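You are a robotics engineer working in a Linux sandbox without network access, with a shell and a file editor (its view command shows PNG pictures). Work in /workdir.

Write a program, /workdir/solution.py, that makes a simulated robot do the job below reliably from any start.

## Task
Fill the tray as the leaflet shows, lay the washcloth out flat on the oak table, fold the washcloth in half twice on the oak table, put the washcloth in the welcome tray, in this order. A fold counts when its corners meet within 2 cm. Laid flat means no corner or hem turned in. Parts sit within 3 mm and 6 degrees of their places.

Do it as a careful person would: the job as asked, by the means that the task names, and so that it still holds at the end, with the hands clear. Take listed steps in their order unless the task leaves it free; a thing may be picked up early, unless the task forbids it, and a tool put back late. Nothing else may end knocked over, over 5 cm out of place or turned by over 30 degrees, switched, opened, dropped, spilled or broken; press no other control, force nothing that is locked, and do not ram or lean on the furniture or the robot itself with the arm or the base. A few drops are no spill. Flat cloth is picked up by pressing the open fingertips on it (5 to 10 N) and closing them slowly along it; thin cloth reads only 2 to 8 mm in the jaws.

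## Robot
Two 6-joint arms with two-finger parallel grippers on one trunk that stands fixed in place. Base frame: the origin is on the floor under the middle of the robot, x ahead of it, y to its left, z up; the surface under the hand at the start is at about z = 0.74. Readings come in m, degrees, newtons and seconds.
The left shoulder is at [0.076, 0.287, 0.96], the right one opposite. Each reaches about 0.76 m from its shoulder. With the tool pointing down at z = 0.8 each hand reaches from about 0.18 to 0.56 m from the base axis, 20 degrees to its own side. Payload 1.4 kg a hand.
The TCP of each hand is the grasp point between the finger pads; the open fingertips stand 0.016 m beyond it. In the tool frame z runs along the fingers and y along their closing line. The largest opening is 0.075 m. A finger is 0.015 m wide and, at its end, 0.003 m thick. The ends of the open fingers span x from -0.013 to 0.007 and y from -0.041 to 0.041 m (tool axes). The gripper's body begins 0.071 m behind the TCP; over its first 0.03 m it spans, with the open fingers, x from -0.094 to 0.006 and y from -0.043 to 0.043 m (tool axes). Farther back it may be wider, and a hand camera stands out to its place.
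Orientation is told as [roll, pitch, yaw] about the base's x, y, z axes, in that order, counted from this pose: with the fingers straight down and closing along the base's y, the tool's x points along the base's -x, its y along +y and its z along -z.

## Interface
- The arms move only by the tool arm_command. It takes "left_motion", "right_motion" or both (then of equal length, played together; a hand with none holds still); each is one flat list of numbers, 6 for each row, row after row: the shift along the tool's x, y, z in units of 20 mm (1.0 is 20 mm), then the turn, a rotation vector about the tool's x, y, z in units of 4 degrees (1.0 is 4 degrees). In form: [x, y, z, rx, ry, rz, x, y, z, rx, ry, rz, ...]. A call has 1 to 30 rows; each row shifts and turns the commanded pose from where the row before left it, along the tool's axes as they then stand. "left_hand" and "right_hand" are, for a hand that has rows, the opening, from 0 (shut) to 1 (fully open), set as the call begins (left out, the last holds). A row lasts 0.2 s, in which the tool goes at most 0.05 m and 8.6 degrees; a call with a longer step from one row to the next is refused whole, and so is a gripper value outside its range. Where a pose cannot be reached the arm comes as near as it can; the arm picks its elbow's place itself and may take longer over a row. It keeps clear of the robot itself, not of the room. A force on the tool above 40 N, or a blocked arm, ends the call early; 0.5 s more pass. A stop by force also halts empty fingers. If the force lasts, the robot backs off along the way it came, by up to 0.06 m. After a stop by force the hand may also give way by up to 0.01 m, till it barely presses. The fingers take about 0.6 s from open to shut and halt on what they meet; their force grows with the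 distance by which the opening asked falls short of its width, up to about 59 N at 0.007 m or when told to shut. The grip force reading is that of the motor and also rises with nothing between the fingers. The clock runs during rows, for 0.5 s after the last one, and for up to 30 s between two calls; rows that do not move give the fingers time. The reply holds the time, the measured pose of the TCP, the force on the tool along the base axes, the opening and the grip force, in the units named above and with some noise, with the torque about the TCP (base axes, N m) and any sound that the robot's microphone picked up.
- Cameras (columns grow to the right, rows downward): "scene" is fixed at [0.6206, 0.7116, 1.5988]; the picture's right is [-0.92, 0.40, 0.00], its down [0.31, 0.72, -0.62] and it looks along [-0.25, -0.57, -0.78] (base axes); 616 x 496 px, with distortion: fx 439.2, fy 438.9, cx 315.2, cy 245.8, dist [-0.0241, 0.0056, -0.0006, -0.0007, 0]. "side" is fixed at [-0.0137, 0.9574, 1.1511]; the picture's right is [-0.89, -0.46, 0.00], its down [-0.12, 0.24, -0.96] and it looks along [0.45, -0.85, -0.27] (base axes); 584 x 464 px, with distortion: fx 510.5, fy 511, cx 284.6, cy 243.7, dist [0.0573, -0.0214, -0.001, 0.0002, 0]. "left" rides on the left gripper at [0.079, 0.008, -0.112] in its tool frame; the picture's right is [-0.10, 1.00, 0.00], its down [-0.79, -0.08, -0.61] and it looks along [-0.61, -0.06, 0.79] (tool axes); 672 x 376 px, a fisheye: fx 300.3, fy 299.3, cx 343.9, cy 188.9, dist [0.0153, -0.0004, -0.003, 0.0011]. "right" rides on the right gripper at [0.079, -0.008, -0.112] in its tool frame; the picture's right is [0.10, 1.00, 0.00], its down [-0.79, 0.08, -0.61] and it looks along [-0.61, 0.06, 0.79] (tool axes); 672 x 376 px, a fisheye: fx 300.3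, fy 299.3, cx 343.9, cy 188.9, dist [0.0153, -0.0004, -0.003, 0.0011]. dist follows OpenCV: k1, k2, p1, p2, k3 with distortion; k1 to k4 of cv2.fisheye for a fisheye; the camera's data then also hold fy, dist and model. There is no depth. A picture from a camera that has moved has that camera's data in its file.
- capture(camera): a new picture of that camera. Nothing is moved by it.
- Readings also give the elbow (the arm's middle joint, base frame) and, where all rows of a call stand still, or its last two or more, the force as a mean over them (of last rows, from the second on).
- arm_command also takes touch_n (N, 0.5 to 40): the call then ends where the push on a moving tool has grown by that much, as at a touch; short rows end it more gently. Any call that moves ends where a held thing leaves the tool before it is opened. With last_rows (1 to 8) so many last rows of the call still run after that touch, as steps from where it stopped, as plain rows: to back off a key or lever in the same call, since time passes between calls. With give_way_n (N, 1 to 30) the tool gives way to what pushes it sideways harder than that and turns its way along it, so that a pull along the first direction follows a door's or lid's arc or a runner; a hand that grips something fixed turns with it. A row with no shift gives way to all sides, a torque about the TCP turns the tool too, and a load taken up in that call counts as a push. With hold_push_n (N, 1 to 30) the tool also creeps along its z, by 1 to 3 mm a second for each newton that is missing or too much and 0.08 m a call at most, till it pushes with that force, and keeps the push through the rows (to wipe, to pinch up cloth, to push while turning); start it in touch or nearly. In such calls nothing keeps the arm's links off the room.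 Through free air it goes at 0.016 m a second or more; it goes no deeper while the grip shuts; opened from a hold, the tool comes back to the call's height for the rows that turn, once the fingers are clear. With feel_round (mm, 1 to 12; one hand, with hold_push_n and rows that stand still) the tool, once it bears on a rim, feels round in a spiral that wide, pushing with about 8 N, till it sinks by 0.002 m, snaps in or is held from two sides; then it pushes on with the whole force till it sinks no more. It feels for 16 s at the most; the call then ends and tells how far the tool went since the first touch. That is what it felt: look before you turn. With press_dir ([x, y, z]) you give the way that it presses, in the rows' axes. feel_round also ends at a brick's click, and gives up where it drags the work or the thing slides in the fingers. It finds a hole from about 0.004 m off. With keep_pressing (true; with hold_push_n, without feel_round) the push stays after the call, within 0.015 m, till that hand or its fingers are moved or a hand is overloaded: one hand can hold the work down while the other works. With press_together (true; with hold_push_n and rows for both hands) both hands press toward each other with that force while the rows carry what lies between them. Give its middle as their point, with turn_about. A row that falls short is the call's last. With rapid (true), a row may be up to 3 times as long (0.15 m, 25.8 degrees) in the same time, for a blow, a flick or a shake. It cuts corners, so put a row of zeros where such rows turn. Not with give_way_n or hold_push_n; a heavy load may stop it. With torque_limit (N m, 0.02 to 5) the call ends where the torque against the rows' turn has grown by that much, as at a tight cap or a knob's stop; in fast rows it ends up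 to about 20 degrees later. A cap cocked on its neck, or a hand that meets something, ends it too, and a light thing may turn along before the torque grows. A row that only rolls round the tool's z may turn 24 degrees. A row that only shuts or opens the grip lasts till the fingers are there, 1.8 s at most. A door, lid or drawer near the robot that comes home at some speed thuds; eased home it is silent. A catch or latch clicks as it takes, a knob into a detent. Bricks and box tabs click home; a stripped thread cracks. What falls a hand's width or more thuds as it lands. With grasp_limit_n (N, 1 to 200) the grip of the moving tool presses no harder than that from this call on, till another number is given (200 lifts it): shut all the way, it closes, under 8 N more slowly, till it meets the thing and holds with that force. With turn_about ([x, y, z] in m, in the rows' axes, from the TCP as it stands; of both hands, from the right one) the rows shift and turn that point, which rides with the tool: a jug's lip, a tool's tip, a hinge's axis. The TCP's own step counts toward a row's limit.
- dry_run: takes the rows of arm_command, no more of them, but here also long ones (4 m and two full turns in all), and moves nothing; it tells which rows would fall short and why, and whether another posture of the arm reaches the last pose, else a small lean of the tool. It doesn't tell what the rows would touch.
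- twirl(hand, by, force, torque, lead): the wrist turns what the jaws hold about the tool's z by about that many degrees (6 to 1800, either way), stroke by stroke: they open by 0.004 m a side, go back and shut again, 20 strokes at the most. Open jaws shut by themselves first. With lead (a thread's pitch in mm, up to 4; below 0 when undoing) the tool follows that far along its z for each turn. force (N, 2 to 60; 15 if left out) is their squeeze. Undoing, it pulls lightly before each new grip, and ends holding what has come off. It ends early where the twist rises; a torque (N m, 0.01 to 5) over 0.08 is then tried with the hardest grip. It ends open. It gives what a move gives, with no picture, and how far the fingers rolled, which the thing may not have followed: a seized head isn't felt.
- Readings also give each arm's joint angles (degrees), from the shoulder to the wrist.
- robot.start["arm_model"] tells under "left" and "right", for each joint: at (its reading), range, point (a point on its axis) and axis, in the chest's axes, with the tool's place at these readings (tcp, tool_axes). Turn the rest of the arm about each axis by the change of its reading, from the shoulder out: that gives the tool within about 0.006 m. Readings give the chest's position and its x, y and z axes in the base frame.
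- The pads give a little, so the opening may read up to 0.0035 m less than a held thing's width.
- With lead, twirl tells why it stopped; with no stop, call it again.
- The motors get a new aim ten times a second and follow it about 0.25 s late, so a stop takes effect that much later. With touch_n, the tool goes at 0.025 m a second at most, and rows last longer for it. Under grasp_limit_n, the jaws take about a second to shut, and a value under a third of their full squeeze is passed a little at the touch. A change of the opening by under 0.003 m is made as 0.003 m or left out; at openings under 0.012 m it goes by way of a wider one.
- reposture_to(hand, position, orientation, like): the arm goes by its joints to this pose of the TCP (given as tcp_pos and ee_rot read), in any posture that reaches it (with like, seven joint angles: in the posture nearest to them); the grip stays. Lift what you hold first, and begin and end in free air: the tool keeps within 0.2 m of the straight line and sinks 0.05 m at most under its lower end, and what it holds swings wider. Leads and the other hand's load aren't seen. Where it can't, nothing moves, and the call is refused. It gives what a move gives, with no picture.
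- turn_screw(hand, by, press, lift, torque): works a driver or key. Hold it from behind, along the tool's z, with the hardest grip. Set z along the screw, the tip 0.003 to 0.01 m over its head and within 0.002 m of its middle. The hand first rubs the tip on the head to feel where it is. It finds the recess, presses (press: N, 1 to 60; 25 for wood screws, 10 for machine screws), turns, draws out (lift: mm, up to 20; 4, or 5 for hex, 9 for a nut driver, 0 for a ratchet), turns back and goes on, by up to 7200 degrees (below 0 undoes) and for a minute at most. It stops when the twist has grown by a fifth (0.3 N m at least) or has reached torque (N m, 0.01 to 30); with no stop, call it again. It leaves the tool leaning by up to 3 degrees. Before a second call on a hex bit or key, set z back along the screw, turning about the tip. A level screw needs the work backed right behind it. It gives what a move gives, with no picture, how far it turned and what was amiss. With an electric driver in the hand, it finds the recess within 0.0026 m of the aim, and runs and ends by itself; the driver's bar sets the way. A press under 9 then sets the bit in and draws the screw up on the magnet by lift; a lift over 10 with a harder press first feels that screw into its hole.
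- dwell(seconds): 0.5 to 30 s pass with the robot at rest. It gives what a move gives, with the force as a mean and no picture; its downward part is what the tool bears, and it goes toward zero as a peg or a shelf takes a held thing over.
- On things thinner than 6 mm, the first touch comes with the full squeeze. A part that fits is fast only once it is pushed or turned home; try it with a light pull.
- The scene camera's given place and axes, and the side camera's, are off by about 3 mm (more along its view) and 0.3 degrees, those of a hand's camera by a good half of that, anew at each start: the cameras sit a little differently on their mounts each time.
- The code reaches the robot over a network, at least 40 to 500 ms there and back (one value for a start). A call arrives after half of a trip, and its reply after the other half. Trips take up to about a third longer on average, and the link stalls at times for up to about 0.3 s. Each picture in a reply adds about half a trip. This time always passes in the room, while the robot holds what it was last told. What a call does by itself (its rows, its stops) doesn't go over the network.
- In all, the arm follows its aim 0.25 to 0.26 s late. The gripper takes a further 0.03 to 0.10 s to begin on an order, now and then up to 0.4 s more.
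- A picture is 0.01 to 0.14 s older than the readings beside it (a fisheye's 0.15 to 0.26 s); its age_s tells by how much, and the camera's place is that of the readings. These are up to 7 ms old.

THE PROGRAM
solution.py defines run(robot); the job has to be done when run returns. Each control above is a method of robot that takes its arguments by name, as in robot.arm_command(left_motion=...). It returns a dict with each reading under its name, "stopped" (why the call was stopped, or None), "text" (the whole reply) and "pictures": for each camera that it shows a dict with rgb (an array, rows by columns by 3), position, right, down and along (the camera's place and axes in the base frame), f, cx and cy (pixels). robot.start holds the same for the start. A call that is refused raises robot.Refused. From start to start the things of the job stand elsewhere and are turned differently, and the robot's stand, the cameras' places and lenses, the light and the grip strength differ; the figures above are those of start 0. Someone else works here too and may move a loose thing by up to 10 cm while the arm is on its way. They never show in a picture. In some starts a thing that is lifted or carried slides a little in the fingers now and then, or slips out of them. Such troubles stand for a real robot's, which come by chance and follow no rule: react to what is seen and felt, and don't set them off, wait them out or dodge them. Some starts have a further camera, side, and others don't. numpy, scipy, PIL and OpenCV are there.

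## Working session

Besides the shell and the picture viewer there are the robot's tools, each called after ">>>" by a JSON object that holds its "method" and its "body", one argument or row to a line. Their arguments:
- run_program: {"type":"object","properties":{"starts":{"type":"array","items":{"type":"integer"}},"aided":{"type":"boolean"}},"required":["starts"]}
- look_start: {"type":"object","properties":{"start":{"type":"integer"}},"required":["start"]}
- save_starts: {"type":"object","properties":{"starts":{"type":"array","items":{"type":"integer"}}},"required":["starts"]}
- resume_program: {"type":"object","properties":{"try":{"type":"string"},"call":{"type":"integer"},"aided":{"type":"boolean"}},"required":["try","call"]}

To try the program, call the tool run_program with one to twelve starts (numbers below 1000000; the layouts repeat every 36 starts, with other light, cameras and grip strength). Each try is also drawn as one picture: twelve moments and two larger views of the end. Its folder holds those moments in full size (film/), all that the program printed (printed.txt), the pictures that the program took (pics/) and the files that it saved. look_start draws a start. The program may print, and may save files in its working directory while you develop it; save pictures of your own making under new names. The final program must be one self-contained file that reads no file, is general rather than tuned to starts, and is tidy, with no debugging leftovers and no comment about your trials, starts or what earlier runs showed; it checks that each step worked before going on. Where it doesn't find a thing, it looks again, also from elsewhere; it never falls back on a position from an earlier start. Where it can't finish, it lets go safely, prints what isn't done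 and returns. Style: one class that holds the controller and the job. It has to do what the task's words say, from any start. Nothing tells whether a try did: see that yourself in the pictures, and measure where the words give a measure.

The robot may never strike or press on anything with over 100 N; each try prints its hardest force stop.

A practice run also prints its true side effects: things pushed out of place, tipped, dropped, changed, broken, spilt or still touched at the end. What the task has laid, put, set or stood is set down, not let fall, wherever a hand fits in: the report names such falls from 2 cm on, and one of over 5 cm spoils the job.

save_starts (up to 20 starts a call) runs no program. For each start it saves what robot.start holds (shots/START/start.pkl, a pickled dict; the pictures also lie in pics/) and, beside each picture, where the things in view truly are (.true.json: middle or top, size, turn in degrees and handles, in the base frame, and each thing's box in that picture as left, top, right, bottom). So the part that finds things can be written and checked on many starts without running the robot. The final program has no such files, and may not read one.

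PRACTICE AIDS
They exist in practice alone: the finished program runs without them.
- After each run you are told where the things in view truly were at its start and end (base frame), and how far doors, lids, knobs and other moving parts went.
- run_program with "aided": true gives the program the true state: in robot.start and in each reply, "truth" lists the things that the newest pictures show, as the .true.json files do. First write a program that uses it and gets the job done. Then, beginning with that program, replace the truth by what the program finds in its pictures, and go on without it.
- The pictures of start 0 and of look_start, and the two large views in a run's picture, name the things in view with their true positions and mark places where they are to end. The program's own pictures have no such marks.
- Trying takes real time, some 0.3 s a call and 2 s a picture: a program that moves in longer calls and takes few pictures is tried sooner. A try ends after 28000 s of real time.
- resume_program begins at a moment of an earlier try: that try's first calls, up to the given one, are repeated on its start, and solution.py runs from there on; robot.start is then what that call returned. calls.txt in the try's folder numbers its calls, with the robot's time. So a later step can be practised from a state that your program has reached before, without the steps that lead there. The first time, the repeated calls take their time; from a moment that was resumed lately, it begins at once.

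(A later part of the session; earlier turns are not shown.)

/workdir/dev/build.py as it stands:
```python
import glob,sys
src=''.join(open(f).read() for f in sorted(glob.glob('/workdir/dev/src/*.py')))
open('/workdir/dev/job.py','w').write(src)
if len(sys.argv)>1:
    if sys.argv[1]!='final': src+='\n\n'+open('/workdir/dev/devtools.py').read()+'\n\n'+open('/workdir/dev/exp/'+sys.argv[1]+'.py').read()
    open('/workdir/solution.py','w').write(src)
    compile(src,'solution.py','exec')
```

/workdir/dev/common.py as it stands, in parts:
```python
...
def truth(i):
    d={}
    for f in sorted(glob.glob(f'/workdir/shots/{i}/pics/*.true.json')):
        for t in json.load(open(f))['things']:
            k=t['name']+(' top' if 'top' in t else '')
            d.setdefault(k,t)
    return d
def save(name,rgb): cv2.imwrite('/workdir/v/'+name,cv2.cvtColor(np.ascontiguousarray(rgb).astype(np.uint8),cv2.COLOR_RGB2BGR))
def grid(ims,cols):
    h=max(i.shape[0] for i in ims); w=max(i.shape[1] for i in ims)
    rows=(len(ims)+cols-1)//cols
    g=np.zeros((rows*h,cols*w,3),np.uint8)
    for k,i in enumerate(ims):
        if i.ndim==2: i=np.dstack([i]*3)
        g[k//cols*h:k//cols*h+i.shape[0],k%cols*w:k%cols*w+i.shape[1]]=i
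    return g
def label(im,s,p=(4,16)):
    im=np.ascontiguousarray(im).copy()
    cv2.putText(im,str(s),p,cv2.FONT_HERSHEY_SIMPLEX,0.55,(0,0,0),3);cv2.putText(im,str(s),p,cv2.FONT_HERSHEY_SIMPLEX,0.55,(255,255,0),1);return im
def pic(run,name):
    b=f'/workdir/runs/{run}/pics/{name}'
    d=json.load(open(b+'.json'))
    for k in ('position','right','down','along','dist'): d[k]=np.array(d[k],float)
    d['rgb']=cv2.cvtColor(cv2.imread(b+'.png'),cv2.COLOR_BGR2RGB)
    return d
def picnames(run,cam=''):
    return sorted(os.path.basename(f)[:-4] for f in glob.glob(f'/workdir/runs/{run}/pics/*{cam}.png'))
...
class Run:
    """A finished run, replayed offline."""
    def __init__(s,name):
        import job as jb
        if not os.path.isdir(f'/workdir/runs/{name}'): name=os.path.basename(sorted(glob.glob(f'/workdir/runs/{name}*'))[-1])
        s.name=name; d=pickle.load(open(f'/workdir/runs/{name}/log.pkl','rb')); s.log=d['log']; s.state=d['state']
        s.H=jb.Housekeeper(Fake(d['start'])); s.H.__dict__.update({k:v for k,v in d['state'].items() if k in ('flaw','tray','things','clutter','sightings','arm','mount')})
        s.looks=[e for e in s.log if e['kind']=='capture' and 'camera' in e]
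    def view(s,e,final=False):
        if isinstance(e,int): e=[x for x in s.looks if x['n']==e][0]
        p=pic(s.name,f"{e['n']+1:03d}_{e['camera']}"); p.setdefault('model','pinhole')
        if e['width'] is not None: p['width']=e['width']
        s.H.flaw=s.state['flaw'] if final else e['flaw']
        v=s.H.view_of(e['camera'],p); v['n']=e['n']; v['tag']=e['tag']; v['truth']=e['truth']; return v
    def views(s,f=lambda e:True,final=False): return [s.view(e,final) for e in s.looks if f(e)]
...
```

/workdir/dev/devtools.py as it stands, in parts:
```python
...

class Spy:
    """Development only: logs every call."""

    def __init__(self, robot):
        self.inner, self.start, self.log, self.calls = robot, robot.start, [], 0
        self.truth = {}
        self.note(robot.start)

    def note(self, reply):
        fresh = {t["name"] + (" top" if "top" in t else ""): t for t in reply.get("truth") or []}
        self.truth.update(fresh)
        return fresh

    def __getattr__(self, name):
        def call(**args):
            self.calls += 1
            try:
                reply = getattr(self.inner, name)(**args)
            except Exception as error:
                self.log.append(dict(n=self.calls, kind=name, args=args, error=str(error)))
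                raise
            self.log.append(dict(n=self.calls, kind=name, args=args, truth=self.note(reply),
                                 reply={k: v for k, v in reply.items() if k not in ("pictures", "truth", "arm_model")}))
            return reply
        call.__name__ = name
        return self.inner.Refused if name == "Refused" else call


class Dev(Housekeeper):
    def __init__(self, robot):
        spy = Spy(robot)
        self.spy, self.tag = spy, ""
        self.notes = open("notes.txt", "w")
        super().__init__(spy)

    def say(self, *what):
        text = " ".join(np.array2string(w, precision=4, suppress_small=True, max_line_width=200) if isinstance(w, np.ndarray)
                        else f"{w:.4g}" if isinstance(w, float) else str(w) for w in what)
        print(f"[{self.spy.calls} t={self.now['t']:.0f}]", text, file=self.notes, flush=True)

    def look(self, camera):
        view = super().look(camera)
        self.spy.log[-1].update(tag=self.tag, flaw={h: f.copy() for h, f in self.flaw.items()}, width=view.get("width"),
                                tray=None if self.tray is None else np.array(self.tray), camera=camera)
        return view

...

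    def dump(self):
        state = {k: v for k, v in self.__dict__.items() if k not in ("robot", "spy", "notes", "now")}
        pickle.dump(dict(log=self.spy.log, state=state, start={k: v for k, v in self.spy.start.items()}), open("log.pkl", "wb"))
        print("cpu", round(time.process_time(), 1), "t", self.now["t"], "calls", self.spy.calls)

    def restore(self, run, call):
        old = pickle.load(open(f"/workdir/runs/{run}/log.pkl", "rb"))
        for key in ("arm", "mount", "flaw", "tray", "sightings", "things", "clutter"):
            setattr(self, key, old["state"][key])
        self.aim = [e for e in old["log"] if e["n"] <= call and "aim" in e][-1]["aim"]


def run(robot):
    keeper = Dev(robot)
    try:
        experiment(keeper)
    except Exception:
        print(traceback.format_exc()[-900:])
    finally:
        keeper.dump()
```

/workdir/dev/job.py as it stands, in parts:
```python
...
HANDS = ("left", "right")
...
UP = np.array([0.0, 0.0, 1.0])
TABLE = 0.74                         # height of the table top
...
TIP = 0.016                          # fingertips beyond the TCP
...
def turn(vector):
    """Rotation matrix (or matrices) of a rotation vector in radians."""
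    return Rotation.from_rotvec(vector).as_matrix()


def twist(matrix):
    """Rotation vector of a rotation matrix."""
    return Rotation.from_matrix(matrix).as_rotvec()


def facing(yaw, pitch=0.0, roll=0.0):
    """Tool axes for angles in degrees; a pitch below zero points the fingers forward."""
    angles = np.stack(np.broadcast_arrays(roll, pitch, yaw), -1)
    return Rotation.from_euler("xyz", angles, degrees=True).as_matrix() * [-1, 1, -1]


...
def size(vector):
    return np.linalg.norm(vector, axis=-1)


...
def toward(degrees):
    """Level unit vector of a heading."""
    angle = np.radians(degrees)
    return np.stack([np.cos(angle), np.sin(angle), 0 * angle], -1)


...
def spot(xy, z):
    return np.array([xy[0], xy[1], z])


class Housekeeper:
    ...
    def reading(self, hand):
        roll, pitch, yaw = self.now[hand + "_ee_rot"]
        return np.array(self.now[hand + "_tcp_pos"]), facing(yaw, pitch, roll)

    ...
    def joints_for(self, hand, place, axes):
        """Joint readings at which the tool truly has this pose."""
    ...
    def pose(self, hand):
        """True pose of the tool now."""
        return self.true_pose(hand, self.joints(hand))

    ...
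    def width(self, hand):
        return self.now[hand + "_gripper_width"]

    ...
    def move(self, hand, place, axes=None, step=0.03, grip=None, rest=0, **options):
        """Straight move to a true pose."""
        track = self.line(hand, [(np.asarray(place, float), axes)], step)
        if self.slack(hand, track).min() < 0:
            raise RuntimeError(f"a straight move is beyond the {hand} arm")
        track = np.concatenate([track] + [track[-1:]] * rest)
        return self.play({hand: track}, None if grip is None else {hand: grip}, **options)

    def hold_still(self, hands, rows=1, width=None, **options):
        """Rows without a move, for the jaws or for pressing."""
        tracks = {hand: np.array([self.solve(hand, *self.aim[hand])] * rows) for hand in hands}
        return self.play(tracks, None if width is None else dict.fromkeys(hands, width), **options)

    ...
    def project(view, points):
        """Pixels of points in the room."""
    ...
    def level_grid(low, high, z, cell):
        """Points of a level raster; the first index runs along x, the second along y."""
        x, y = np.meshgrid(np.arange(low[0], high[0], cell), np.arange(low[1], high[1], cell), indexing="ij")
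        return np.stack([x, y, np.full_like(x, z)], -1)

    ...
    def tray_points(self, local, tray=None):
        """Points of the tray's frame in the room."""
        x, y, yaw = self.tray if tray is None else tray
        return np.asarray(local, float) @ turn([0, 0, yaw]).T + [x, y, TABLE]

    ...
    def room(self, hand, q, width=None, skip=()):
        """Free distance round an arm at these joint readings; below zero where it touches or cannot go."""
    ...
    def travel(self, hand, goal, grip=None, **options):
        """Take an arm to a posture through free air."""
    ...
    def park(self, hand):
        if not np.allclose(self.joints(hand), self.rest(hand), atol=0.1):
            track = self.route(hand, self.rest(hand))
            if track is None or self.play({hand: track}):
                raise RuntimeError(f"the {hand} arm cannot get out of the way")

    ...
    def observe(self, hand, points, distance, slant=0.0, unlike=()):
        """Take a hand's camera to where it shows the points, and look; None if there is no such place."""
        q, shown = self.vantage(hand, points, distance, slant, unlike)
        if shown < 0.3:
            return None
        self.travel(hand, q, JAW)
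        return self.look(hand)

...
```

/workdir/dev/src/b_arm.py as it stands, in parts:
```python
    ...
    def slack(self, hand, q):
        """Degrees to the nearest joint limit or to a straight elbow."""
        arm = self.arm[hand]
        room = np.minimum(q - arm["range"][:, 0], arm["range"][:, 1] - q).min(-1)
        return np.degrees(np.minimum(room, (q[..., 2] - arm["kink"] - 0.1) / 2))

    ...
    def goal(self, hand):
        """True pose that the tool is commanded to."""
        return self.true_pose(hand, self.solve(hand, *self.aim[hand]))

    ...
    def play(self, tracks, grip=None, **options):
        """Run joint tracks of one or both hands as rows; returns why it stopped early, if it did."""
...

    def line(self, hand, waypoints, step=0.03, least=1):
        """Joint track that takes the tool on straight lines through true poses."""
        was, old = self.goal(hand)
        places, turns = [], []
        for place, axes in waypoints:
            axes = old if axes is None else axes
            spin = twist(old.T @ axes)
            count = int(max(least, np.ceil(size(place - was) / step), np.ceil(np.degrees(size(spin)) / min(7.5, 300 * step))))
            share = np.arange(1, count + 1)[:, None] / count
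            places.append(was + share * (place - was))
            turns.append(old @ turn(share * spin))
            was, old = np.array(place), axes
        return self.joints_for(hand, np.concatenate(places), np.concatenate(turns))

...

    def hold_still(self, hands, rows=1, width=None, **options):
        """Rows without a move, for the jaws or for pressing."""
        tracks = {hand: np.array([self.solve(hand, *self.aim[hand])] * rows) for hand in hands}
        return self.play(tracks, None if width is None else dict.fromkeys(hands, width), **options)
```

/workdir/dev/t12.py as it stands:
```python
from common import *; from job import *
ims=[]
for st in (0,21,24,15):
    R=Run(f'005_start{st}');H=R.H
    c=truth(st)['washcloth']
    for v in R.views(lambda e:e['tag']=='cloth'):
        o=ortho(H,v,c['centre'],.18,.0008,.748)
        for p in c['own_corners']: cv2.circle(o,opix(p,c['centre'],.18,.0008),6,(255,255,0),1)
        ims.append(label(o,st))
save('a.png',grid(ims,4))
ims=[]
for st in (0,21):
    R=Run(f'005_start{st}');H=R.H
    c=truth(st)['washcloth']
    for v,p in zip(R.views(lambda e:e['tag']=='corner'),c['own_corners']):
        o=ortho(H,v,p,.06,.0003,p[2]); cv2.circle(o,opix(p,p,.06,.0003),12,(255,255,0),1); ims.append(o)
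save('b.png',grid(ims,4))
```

View /workdir/v/a.png

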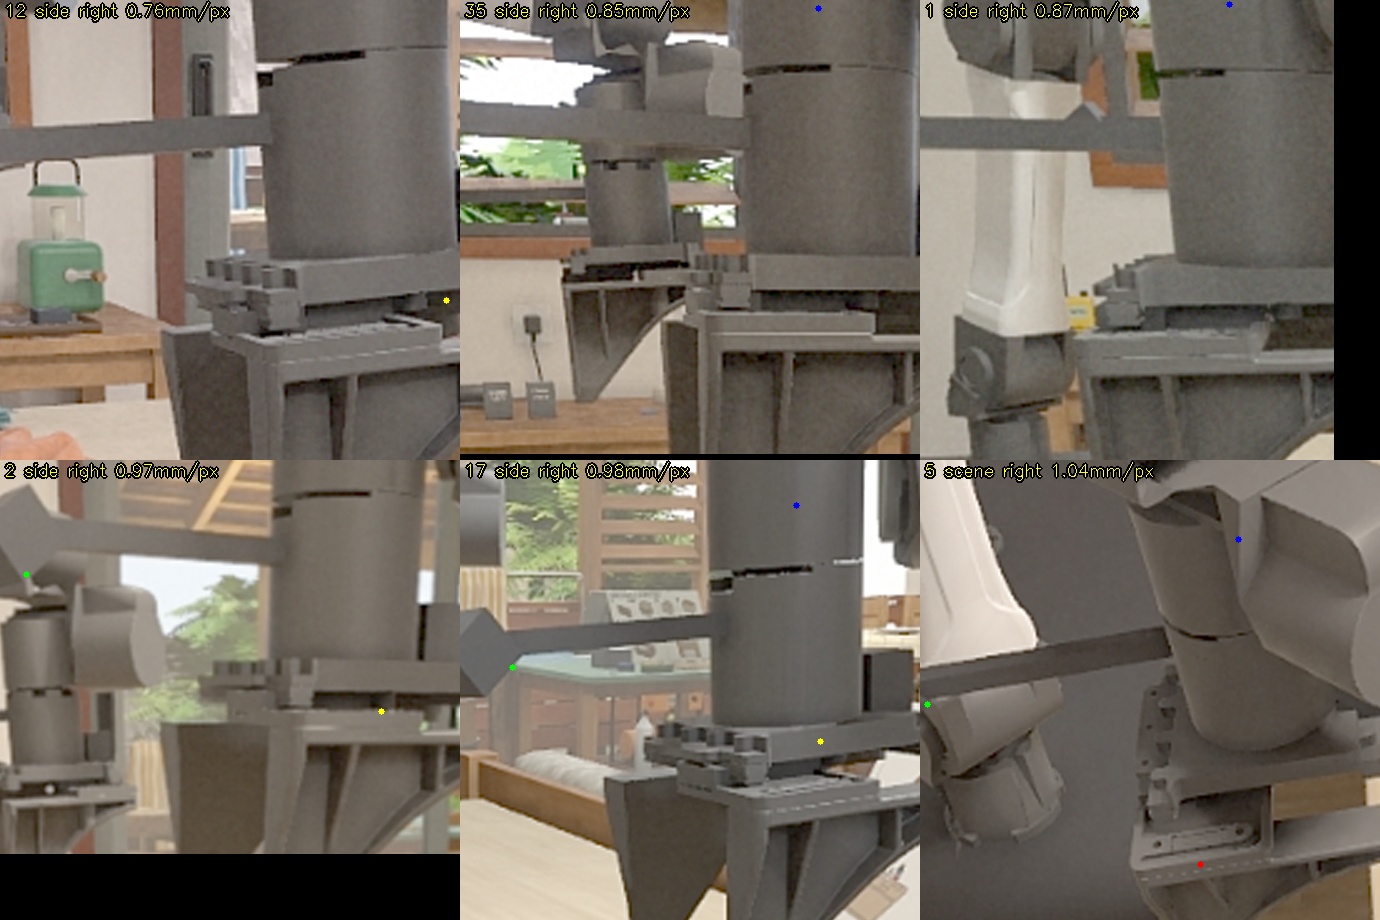

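View /workdir/v/b.png

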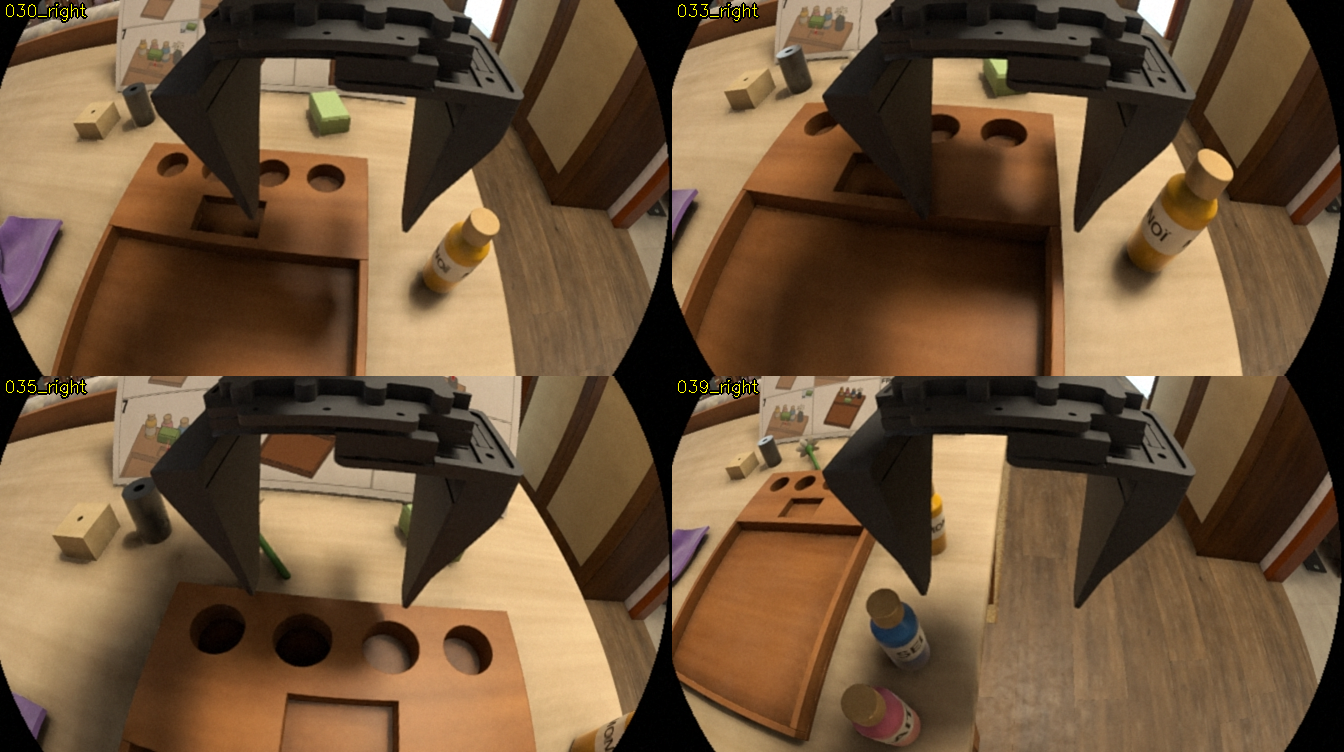

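```bash
cd /workdir/dev; ls ../runs/005_start0/pics/*.png | xargs -n1 basename | tr '\n' ' '; python3 - <<'E'
p='common.py'; s=open(p).read()
s=s.replace("""        s.looks=[e for e in s.log if e['kind']=='capture' and 'camera' in e]
""","""        caps=[e for e in s.log if e['kind']=='capture']
        names=sorted(picnames(name),key=lambda n:int(n.split('_')[0]))
        for e,n in zip(caps[::-1],names[::-1]): e['file']=n
        s.looks=[e for e in caps if 'camera' in e]
        T=[t for t in d['start'].get('truth') or [] if t['name']=='welcome tray' and 'top' in t]
        s.true_tray=np.array(T[0]['top'][:2])+[.047,0] if T else None
    def own(s,p,tray=None):
        if s.true_tray is None: s.true_tray=np.array(truth(int(s.name.split('start')[1].split('_')[0])%36)['welcome tray top']['top'][:2])+[.047,0]
        return s.H.tray_points(np.array(p,float)-[*s.true_tray,.74],tray)
""")
s=s.replace("""p=pic(s.name,f"{e['n']+1:03d}_{e['camera']}")""","""p=pic(s.name,e['file']); assert e['file'].endswith(e['camera'])""")
open(p,'w').write(s)
p='t12.py'; s=open(p).read()
s=s.replace("c=truth(st)['washcloth']","c=truth(st)['washcloth']; c['own_corners']=R.own(c['own_corners'])")
open(p,'w').write(s)
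E
python3 t12.py
```

```text
000_left.png 000_right.png 000_scene.png 000_side.png 004_right.png 006_right.png 009_right.png 011_right.png 014_right.png 016_right.png 020_left.png 023_left.png 025_left.png 028_left.png 030_left.png 033_left.png 035_left.png 038_left.png 040_left.png 043_left.png 045_left.png 048_left.png 052_right.png 055_right.png 058_right.png 060_right.png 
```

View /workdir/v/a.png

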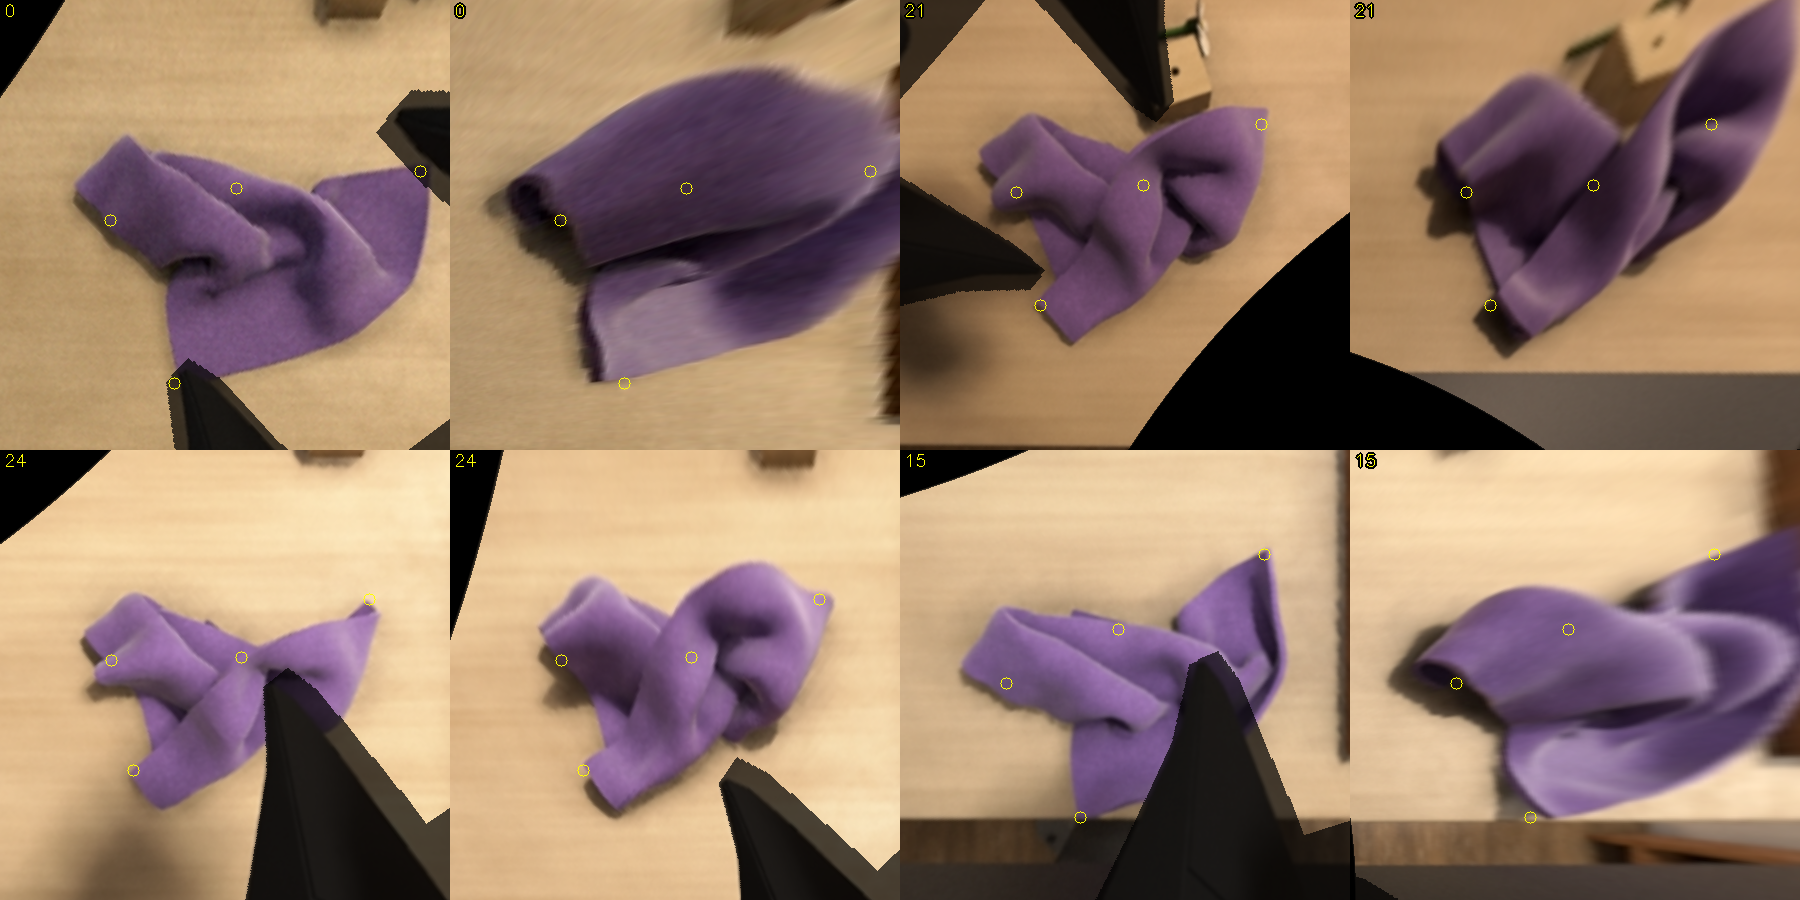

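View /workdir/v/b.png

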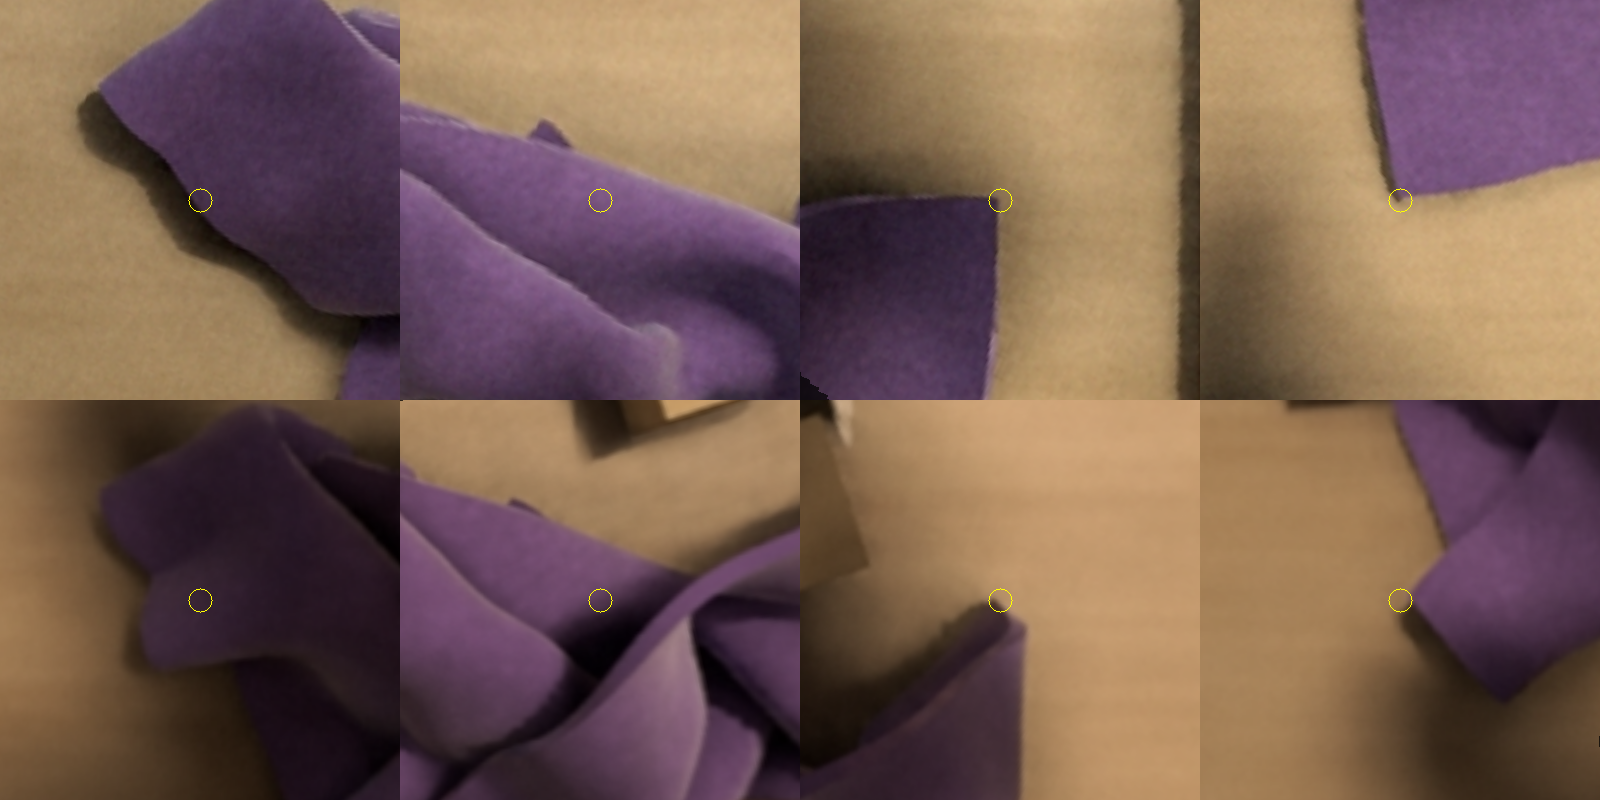

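```bash
cd /workdir/dev; python3 - <<'E'
p='devtools.py'; s=open(p).read()
s=s.replace('''    def dump(self):''','''    def own(self, p):
        T = [t for t in self.first_truth if t["name"] == "welcome tray" and "top" in t][0]["top"]
        return self.tray_points(np.array(p, float) - [T[0] + 0.047, T[1], TABLE])

    def corners(self, camera="scene"):
        self.look(camera)
        return self.own(self.spy.truth["washcloth"]["own_corners"])

    def state(self, hand, what=""):
        p, R = self.pose(hand)
        self.say(what, hand, "pos", p, "aim-read", (self.aim[hand][0] - self.reading(hand)[0]) * 1000, "F", np.array(self.now[hand + "_ft_force"]),
                 "w", self.width(hand) * 1000, "gf", self.now[hand + "_grip_force"], self.now["stopped"])

    def dump(self):''')
s=s.replace('''        super().__init__(spy)
''','''        self.first_truth = robot.start.get("truth")
        super().__init__(spy)
''')
s=s.replace('''"things", "clutter"):''','''"things", "clutter", "first_truth"):''')
s=s.replace('''        for key in ("arm", "mount"''','''        self.spy.start = old["start"]
        self.spy.truth = {}
        for key in ("arm", "mount"''')
s=s.replace("    keeper = Dev(robot)\n","""    if RESUME:
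        first, now = pickle.load(open(f"/workdir/runs/{RESUME[0]}/log.pkl", "rb"))["start"], robot.start

        class Shim:
            start = first

            def __getattr__(self, name):
                return getattr(robot, name)
        keeper = Dev(Shim())
        keeper.now = now
        keeper.restore(*RESUME)
        keeper.spy.calls = RESUME[1]
    else:
        keeper = Dev(robot)
""")
s=s.replace("class Spy:","RESUME = None\n\n\nclass Spy:")
s=s.replace('''        self.aim = [e for e in old["log"] if e["n"] <= call and "aim" in e][-1]["aim"]''','''        self.aim = dict([e for e in old["log"] if e["n"] <= call and "aim" in e][-1]["aim"])
        self.spy.log = [dict(e, kind="old " + e["kind"]) for e in old["log"] if e["n"] <= call]''')
open(p,'w').write(s)
E
cat > exp/c1.py <<'E'
RESUME = ("005_start0", 26)
def experiment(H):
    H.clutter = 0.0
    H.park("right")
    C = H.corners()
    h = "left"
    c = C[3]
    inward = toward(-45.0)
    p = spot(c + 0.022 * inward, TABLE + TIP)
    R = facing(-45, -5)
    H.travel(h, H.joints_for(h, p + 0.08 * UP, R), 0.035)
    H.state(h, "above")
    H.move(h, p + 0.008 * UP, step=0.02, rest=2); H.state(h, "near"); H.look(h)
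    H.hold_still([h], 8, hold_push_n=7); H.state(h, "pressed"); H.say(H.now["text"]); H.look(h)
    H.hold_still([h], 8, 0.0, hold_push_n=7); H.state(h, "shut"); H.say(H.now["text"]); H.look(h)
    H.move(h, p + 0.04 * UP, step=0.01); H.state(h, "lift"); H.look(h); H.look("side")
    H.move(h, np.array([0.33, 0.15, 1.0]), facing(0, -20)); H.state(h, "lift"); H.look("side")
    H.move(h, np.array([0.35, 0.15, 1.2]), facing(0, -50), rest=5); H.state(h, "lift"); H.look("side"); H.look(h)
    C = H.corners(); H.say(C, H.pose(h)[0], size(C - H.pose(h)[0]))
    H.travel("right", H.joints_for("right", np.array([0.3, -0.15, 1.05]), facing(70, -60)))
    H.look("right")
    H.park("right")
    H.move(h, np.array([0.35, 0.05, 1.13]), facing(0, -40))
    H.move(h, np.array([0.35, 0.25, 0.9]), facing(0, -10)); H.look("side")
    H.move(h, np.array([0.35, 0.42, 0.78]), facing(0, -10)); H.look("side")
    C = H.corners(); H.say(C)
    H.move(h, np.array([0.35, 0.43, 0.762]), facing(0, -10))
    H.hold_still([h], 3, 0.04)
    H.move(h, np.array([0.35, 0.43, 0.9]))
    H.tag = "cloth"
    H.observe(h, H.level_grid((0.2, 0.05), (0.51, 0.46), TABLE, 0.1), 0.4, 0)
    C = H.corners(); H.say(C, H.spy.truth["washcloth"]["lies_open"])
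E
python3 - <<'E'
import pickle
for st in (0,21,24,15):
    f=f'/workdir/runs/005_start{st}/log.pkl'; d=pickle.load(open(f,'rb')); d['state']['first_truth']=d['start']['truth']; pickle.dump(d,open(f,'wb'))
E
python3 build.py c1; sed -n 20,30p ../runs/005_start0/calls.txt
```

```text
20 47.8 s capture
21 55.4 s arm_command
22 55.7 s capture
23 60.1 s arm_command
24 60.4 s capture
25 63.7 s arm_command
26 64.0 s capture
27 67.8 s arm_command
28 68.1 s capture
29 73.1 s arm_command
30 73.4 s capture
```

>>> {"method": "resume_program", "body": {
  "try": "005_start0",
  "call": 26,
  "aided": true
}}

```text
start 0: the program ran to its end; ended at 112 s after 32 calls; force stops 0; side effects: none; picture: runs/006_start0/film.png
truly, at the start (base frame, m): monoi flask middle [0.43, -0.341, 0.779], turned -104.0 degrees; lotion flask middle [0.261, -0.349, 0.779], turned 59.0 degrees; bath salts flask middle [0.318, -0.346, 0.779], turned 75.0 degrees; guest soap middle [0.608, -0.24, 0.752], turned -160.0 degrees; bud vase middle [0.591, -0.013, 0.764], turned -142.0 degrees; tiare flower middle [0.58, -0.112, 0.751], turned 138.0 degrees; washcloth middle [0.373, 0.149, 0.758], its own corners [[0.385, 0.245, 0.743], [0.411, 0.144, 0.743], [0.427, -0.003, 0.754], [0.255, 0.192, 0.743]], 38% lying open; oak table top [0.525, 0.375, 0.74], turned -90.0 degrees; welcome tray top [0.333, -0.175, 0.746], turned -90.0 degrees; welcome tray middle [0.38, -0.175, 0.751], turned -90.0 degrees; flower block middle [0.575, 0.055, 0.754], turned -90.0 degrees
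truly, at the end (base frame, m): monoi flask middle [0.43, -0.341, 0.779], turned -104.0 degrees; lotion flask middle [0.261, -0.349, 0.779], turned 59.0 degrees; bath salts flask middle [0.318, -0.346, 0.779], turned 75.0 degrees; guest soap middle [0.608, -0.24, 0.752], turned -160.0 degrees; bud vase middle [0.591, -0.013, 0.764], turned -142.0 degrees; tiare flower middle [0.58, -0.112, 0.751], turned 138.0 degrees; washcloth middle [0.361, 0.247, 0.751], its own corners [[0.269, 0.259, 0.743], [0.383, 0.122, 0.743], [0.281, 0.232, 0.744], [0.323, 0.415, 0.752]], 46% lying open; oak table top [0.525, 0.375, 0.74], turned -90.0 degrees; welcome tray top [0.333, -0.175, 0.746], turned -90.0 degrees; welcome tray middle [0.38, -0.175, 0.751], turned -90.0 degrees
cpu 0.9 t 111.1 calls 58
```

```bash
cd /workdir/dev; cat ../runs/006_*/notes.txt | cut -c1-700; cat > sheet.py <<'E'
import sys
from common import *; from job import *
R=Run(sys.argv[1]);H=R.H
sel=sys.argv[2] if len(sys.argv)>2 else 'True'
cols=int(sys.argv[3]) if len(sys.argv)>3 else 4
ims=[]
for v in R.views(lambda e:eval(sel,dict(e=e,n=e['n'],cam=e['camera'],tag=e['tag']))):
    im=v['rgb']
    if v['camera'] in HANDS: im=im[::-1,::-1]
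    if v['camera'] not in HANDS:
        c=H.project(v,np.array([.36,R.H.tray[1]+.3,.85])).astype(int); x=np.clip(c[0]-180,0,im.shape[1]-360);y=np.clip(c[1]-140,0,im.shape[0]-280)
        im=im[y:y+280,x:x+360]
    im=cv2.resize(im,(1800//cols,int(im.shape[0]*1800/cols/im.shape[1])),interpolation=cv2.INTER_AREA)
    ims.append(label(im,f"{v['n']} {v['camera']} {v['tag']}"))
save('a.png',grid(ims,cols))
E
python3 sheet.py 006 'cam!="scene"'
```

```text
[28 t=68] above left pos [0.2629 0.1727 0.8343] aim-read [-0.9799  1.0111  1.6771] F [ 1.6 -1.2  0.3] w 35.2 gf 0 None
[29 t=70] near left pos [0.2643 0.1733 0.766 ] aim-read [-2.5046  0.2402 -1.9659] F [-0.1 -0.6  0.1] w 35.2 gf 0.1 None
[31 t=73] pressed left pos [0.2643 0.1729 0.757 ] aim-read [0. 0. 0.] F [-1.6  0.1  9.5] w 35.2 gf 0 None
[31 t=73] t: 72.6
left_tcp_pos: [0.2676, 0.1718, 0.7591]
left_ee_rot: [-0.1, -6.8, -45.6]
left_ft_force: [-1.6, 0.1, 9.5]
left_mean force: [-1.01, 0.77, 6.4]
left_moment: [0.07, -0.02, -0.02]
left_gripper_width: 0.0352
left_grip_force: 0.0
left_joint angles: [32.9, 20.3, 0.0, 137.7, 15.4, 88.4, -12.6]
left_elbow: [0.154, 0.2391, 1.2078]
right_tcp_pos: [0.2508, -0.5011, 1.0202]
right_ee_rot: [0.2, -9.8, -44.7]
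right_ft_force: [0.4, -0.6, 0.0]
right_mean force: [0.23, -0.25, -0.04]
right_moment: [-0.01, -0.04, 0.01]
right_gripper_width: 0.0752
right_grip_force: 0.0
right_joint angles: [-46.5, 2.4, 0.0, 92.1, 75.8, 89.4, -1.9]
right_elbow: [0.0813, -0.3219, 1.224]
left joints allow a turn about the tool's z of: [90.0, -30.0]
chest position: [-0.0002, -0.0001, 0.96]
chest axes: [[1.0, 0.0, 0.0001], [0.0, 1.0, 0.0001], [-0.0001, -0.0001, 1.0]]
[33 t=76] shut left pos [0.2661 0.1737 0.7569] aim-read [0. 0. 0.] F [0.6 0.7 9.5] w 2.4 gf 58.9 None
[33 t=76] t: 76.3
left_tcp_pos: [0.2694, 0.1726, 0.759]
left_ee_rot: [0.4, -6.6, -45.7]
left_ft_force: [0.6, 0.7, 9.5]
left_mean force: [-0.03, 0.1, 9.33]
left_moment: [0.03, -0.03, 0.0]
left_gripper_width: 0.0024
left_grip_force: 58.9
left_joint angles: [32.8, 20.5, 0.0, 137.3, 15.6, 89.0, -12.8]
left_elbow: [0.155, 0.2389, 1.2071]
right_tcp_pos: [0.2508, -0.5011, 1.0203]
right_ee_rot: [0.2, -9.8, -44.7]
right_ft_force: [-0.2, -0.7, 0.1]
right_mean force: [0.38, -0.1, -0.19]
right_moment: [-0.04, -0.01, 0.0]
right_gripper_width: 0.0752
right_grip_force: 0.1
right_joint angles: [-46.5, 2.4, 0.0, 92.1, 75.8, 89.4, -1.9]
right_elbow: [0.0813, -0.3219, 1.224]
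left joints allow a turn about the tool's z of: [110.0, -30.0]
chest position: [-0.0002, -0.0001, 0.96]
chest axes: [[1.0, 0.0, 0.0001], [0.0, 1.0, 0.0001], [-0.0001, -0.0001, 1.0]]
[35 t=78] lift left pos [0.2595 0.1758 0.787 ] aim-read [ 2.5177 -2.1338  9.0759] F [ 0.5 -0.7 -2. ] w 2 gf 58.8 None
[38 t=82] lift left pos [0.3269 0.148  0.99  ] aim-read [3.128  2.2117 9.919 ] F [-2.1 -1.  -4.3] w 1.6 gf 59.5 None
[40 t=86] lift left pos [0.3488 0.1528 1.1876] aim-read [ 1.2524 -2.6852 12.34  ] F [ 0.   0.9 -1.7] w 2 gf 58.9 None
[43 t=86] [[0.2867 0.1317 0.906 ]
 [0.404  0.1544 0.77  ]
 [0.2785 0.1158 0.909 ]
 [0.342  0.1581 1.167 ]] [0.3488 0.1528 1.1876] [0.2892 0.4213 0.2897 0.0224]
[52 t=103] [[0.2611 0.255  0.743 ]
 [0.3736 0.1177 0.743 ]
 [0.2738 0.2259 0.744 ]
 [0.322  0.4203 0.757 ]]
[58 t=111] [[0.2611 0.256  0.743 ]
 [0.3736 0.1177 0.743 ]
 [0.2728 0.2289 0.744 ]
 [0.3169 0.4114 0.752 ]] 0.46
```

View /workdir/v/a.png

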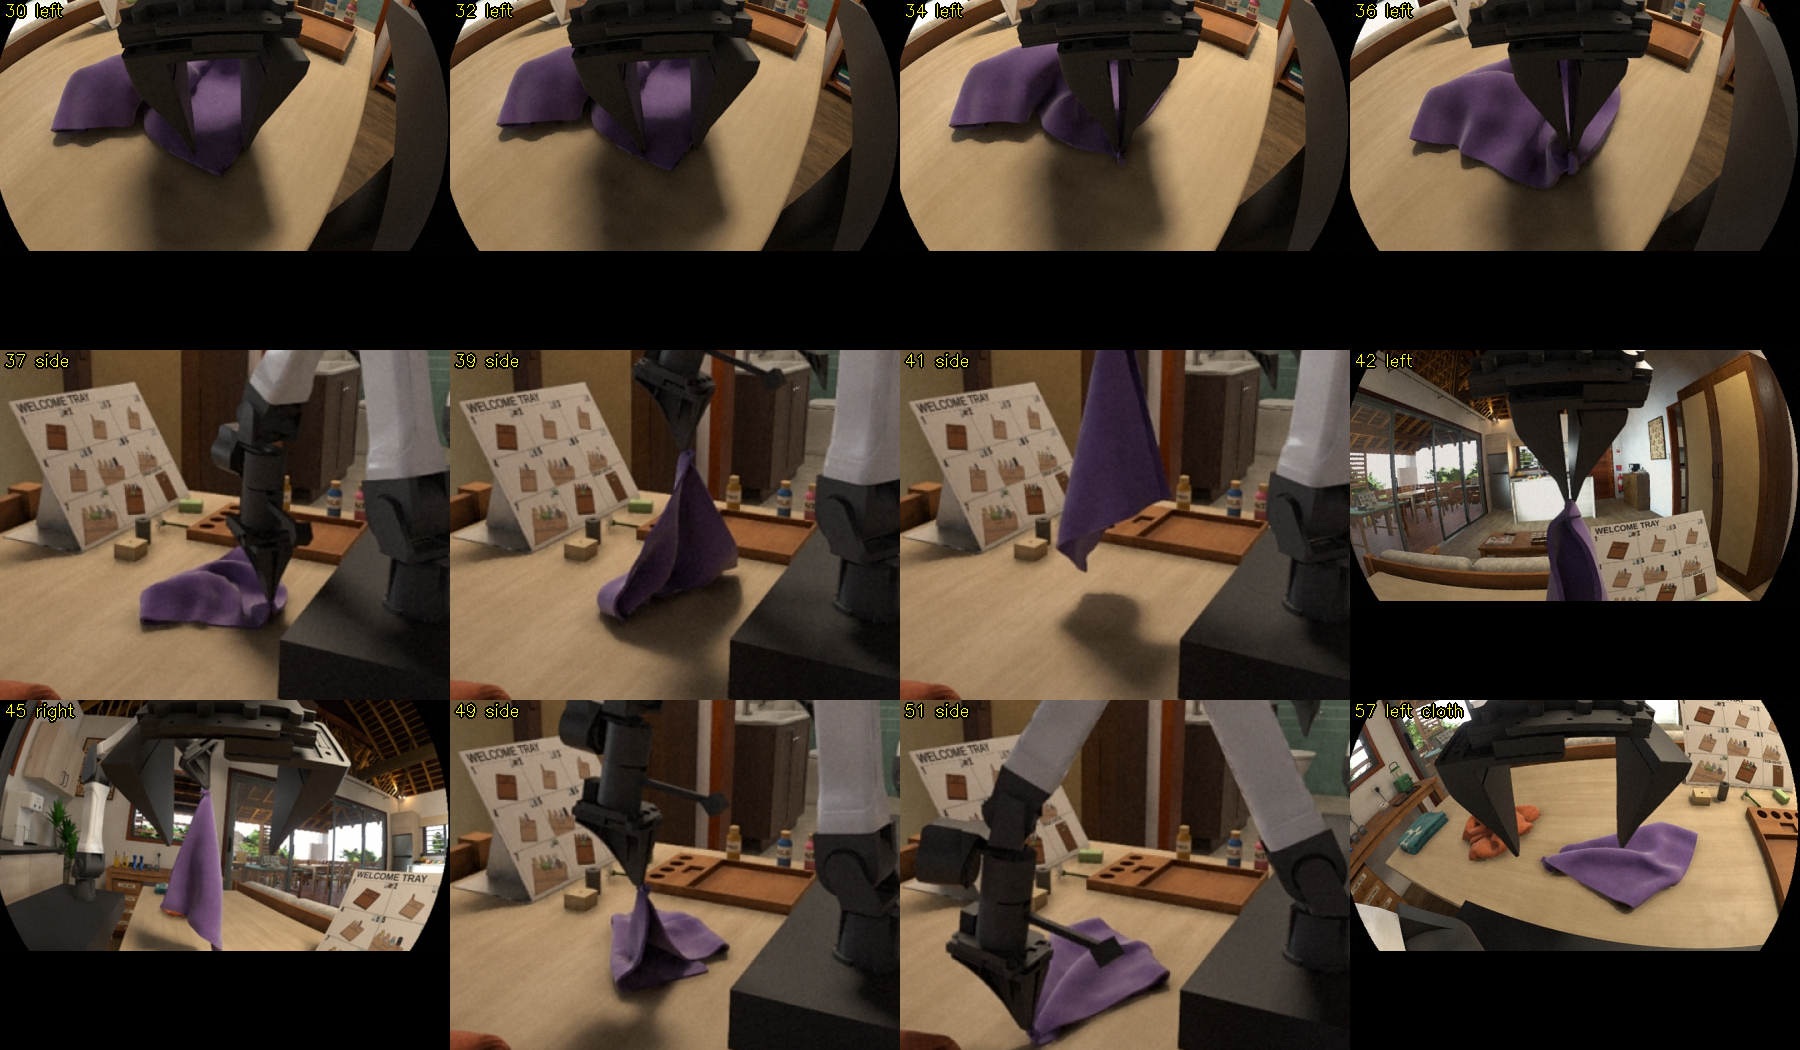

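```bash
cd /workdir/dev; python3 - <<'E'
p='src/b_arm.py'; s=open(p).read()
a=s.index("    def line("); b=s.index("    def hold_still(")
s=s[:a]+'''    def lines(self, paths, step=0.03):
        """Joint tracks that take one or both tools, in step, on straight lines through true poses."""
        was = {hand: self.goal(hand) for hand in paths}
        tracks = {hand: [] for hand in paths}
        for leg in zip(*paths.values()):
            shifts = {hand: (np.asarray(place, float) - was[hand][0], twist(was[hand][1].T @ (was[hand][1] if axes is None else axes)))
                      for hand, (place, axes) in zip(paths, leg)}
            count = max(max(size(shift) / step, np.degrees(size(spin)) / min(7.5, 400 * step)) for shift, spin in shifts.values())
            share = np.linspace(0, 1, int(count) + 2)[1:, None]
            for hand, (shift, spin) in shifts.items():
                places, turns = was[hand][0] + share * shift, was[hand][1] @ turn(share * spin)
                tracks[hand].append(self.joints_for(hand, places, turns))
                was[hand] = places[-1], turns[-1]
        return {hand: np.concatenate(track) for hand, track in tracks.items()}

    def glide(self, paths, step=0.03, grip=None, rest=0, **options):
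        """Straight moves of one or both tools through lists of true poses."""
        tracks = self.lines(paths, step)
        for hand, track in tracks.items():
            if self.slack(hand, track).min() < 0:
                raise RuntimeError(f"a straight move is beyond the {hand} arm")
            tracks[hand] = np.concatenate([track] + [track[-1:]] * rest)
        return self.play(tracks, None if grip is None else dict.fromkeys(paths, grip), **options)

    def move(self, hand, place, axes=None, step=0.03, **options):
        return self.glide({hand: [(place, axes)]}, step, **options)

'''+s[b:]
open(p,'w').write(s)
E
cat > src/e_reach.py <<'E'

    def eased(self, hand, place, axes, width=0.02, skip=("table", "arm")):
        """The least tilt of these tool axes with which a hand is comfortable at a place."""
        tilts = np.array([lean * toward(way) for lean in range(0, 76, 5) for way in range(0, 360, 30)])
        options = turn(np.radians(tilts)) @ axes
        q = self.joints_for(hand, np.asarray(place, float), options)
        cost = size(tilts) + 4 * np.clip(10 - self.slack(hand, q), 0, None) + 1000 * (self.room(hand, q, width, skip) < 0.008)
        return options[cost.argmin()]
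E
cat > exp/c2.py <<'E'
RESUME = ("005_start0", 26)
def pinch(H, h, c, yaw, pitch, w=0.035, depth=0.007):
    R = facing(yaw, pitch)
    p = spot(c, TABLE) - TIP * R[:, 2]
    H.travel(h, H.joints_for(h, p + 0.09 * UP, R), w)
    H.move(h, p + 0.015 * UP, step=0.025)
    H.move(h, p - depth * UP, step=0.008, rest=2); H.state(h, "pressed")
    H.hold_still([h], 4, 0.0); H.state(h, "shut")
    H.move(h, p + 0.02 * UP, step=0.01); H.state(h, "lift")

def both(H, legs, step=0.03, **o):
    paths = {h: [(np.array(l[k]), H.eased(h, l[k], facing(l[2][k], l[3]))) for l in legs] for k, h in enumerate(HANDS)}
    return H.glide(paths, step, **o)

def report(H, what):
    C = H.corners(); H.say(what, H.spy.truth["washcloth"]["lies_open"], C.ravel(), "sides", size(C - np.roll(C, 1, 0)))

def experiment(H):
    H.clutter = 0.0
    C = H.corners()
    pinch(H, "right", C[2] + 0.024 * toward(140.0), 50, -15)
    pinch(H, "left", C[3] + 0.022 * toward(-45.0), -45, -5)
    y0 = 0.12
    def leg(x, z, half, yl=-45, yr=45, pitch=0): return ([x, y0 + half, z], [x, y0 - half, z], (yl, yr), pitch)
    both(H, [([0.28, 0.18, 0.92], [0.38, 0.02, 0.92], (-20, 50), 0), leg(0.36, 1.08, 0.11)], rest=3); H.look("side"); report(H, "up")
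    for half in (0.12, 0.13, 0.135):
        both(H, [leg(0.36, 1.08, half)], step=0.005, rest=2); H.state("left"); H.state("right")
    H.look("side"); report(H, "taut")
    both(H, [leg(0.52, 1.06, 0.127)], step=0.02, rest=5); H.look("side"); report(H, "far")
    both(H, [leg(0.49, 1.025, 0.127), leg(0.42, 0.97, 0.127)], step=0.025); H.look("side")
    both(H, [leg(0.30, 0.87, 0.127), leg(0.25, 0.80, 0.127), leg(0.235, 0.762, 0.127)], step=0.025); H.look("side"); report(H, "laid")
    H.hold_still(HANDS, 3, 0.035)
    both(H, [leg(0.24, 0.9, 0.14)]); H.look("side"); report(H, "free")
    H.park("right")
    H.tag = "cloth"
    H.observe("left", H.level_grid((0.2, -0.04), (0.53, 0.29), TABLE, 0.08), 0.4, 0)
E
python3 build.py c2
```

```text
(no output)
```

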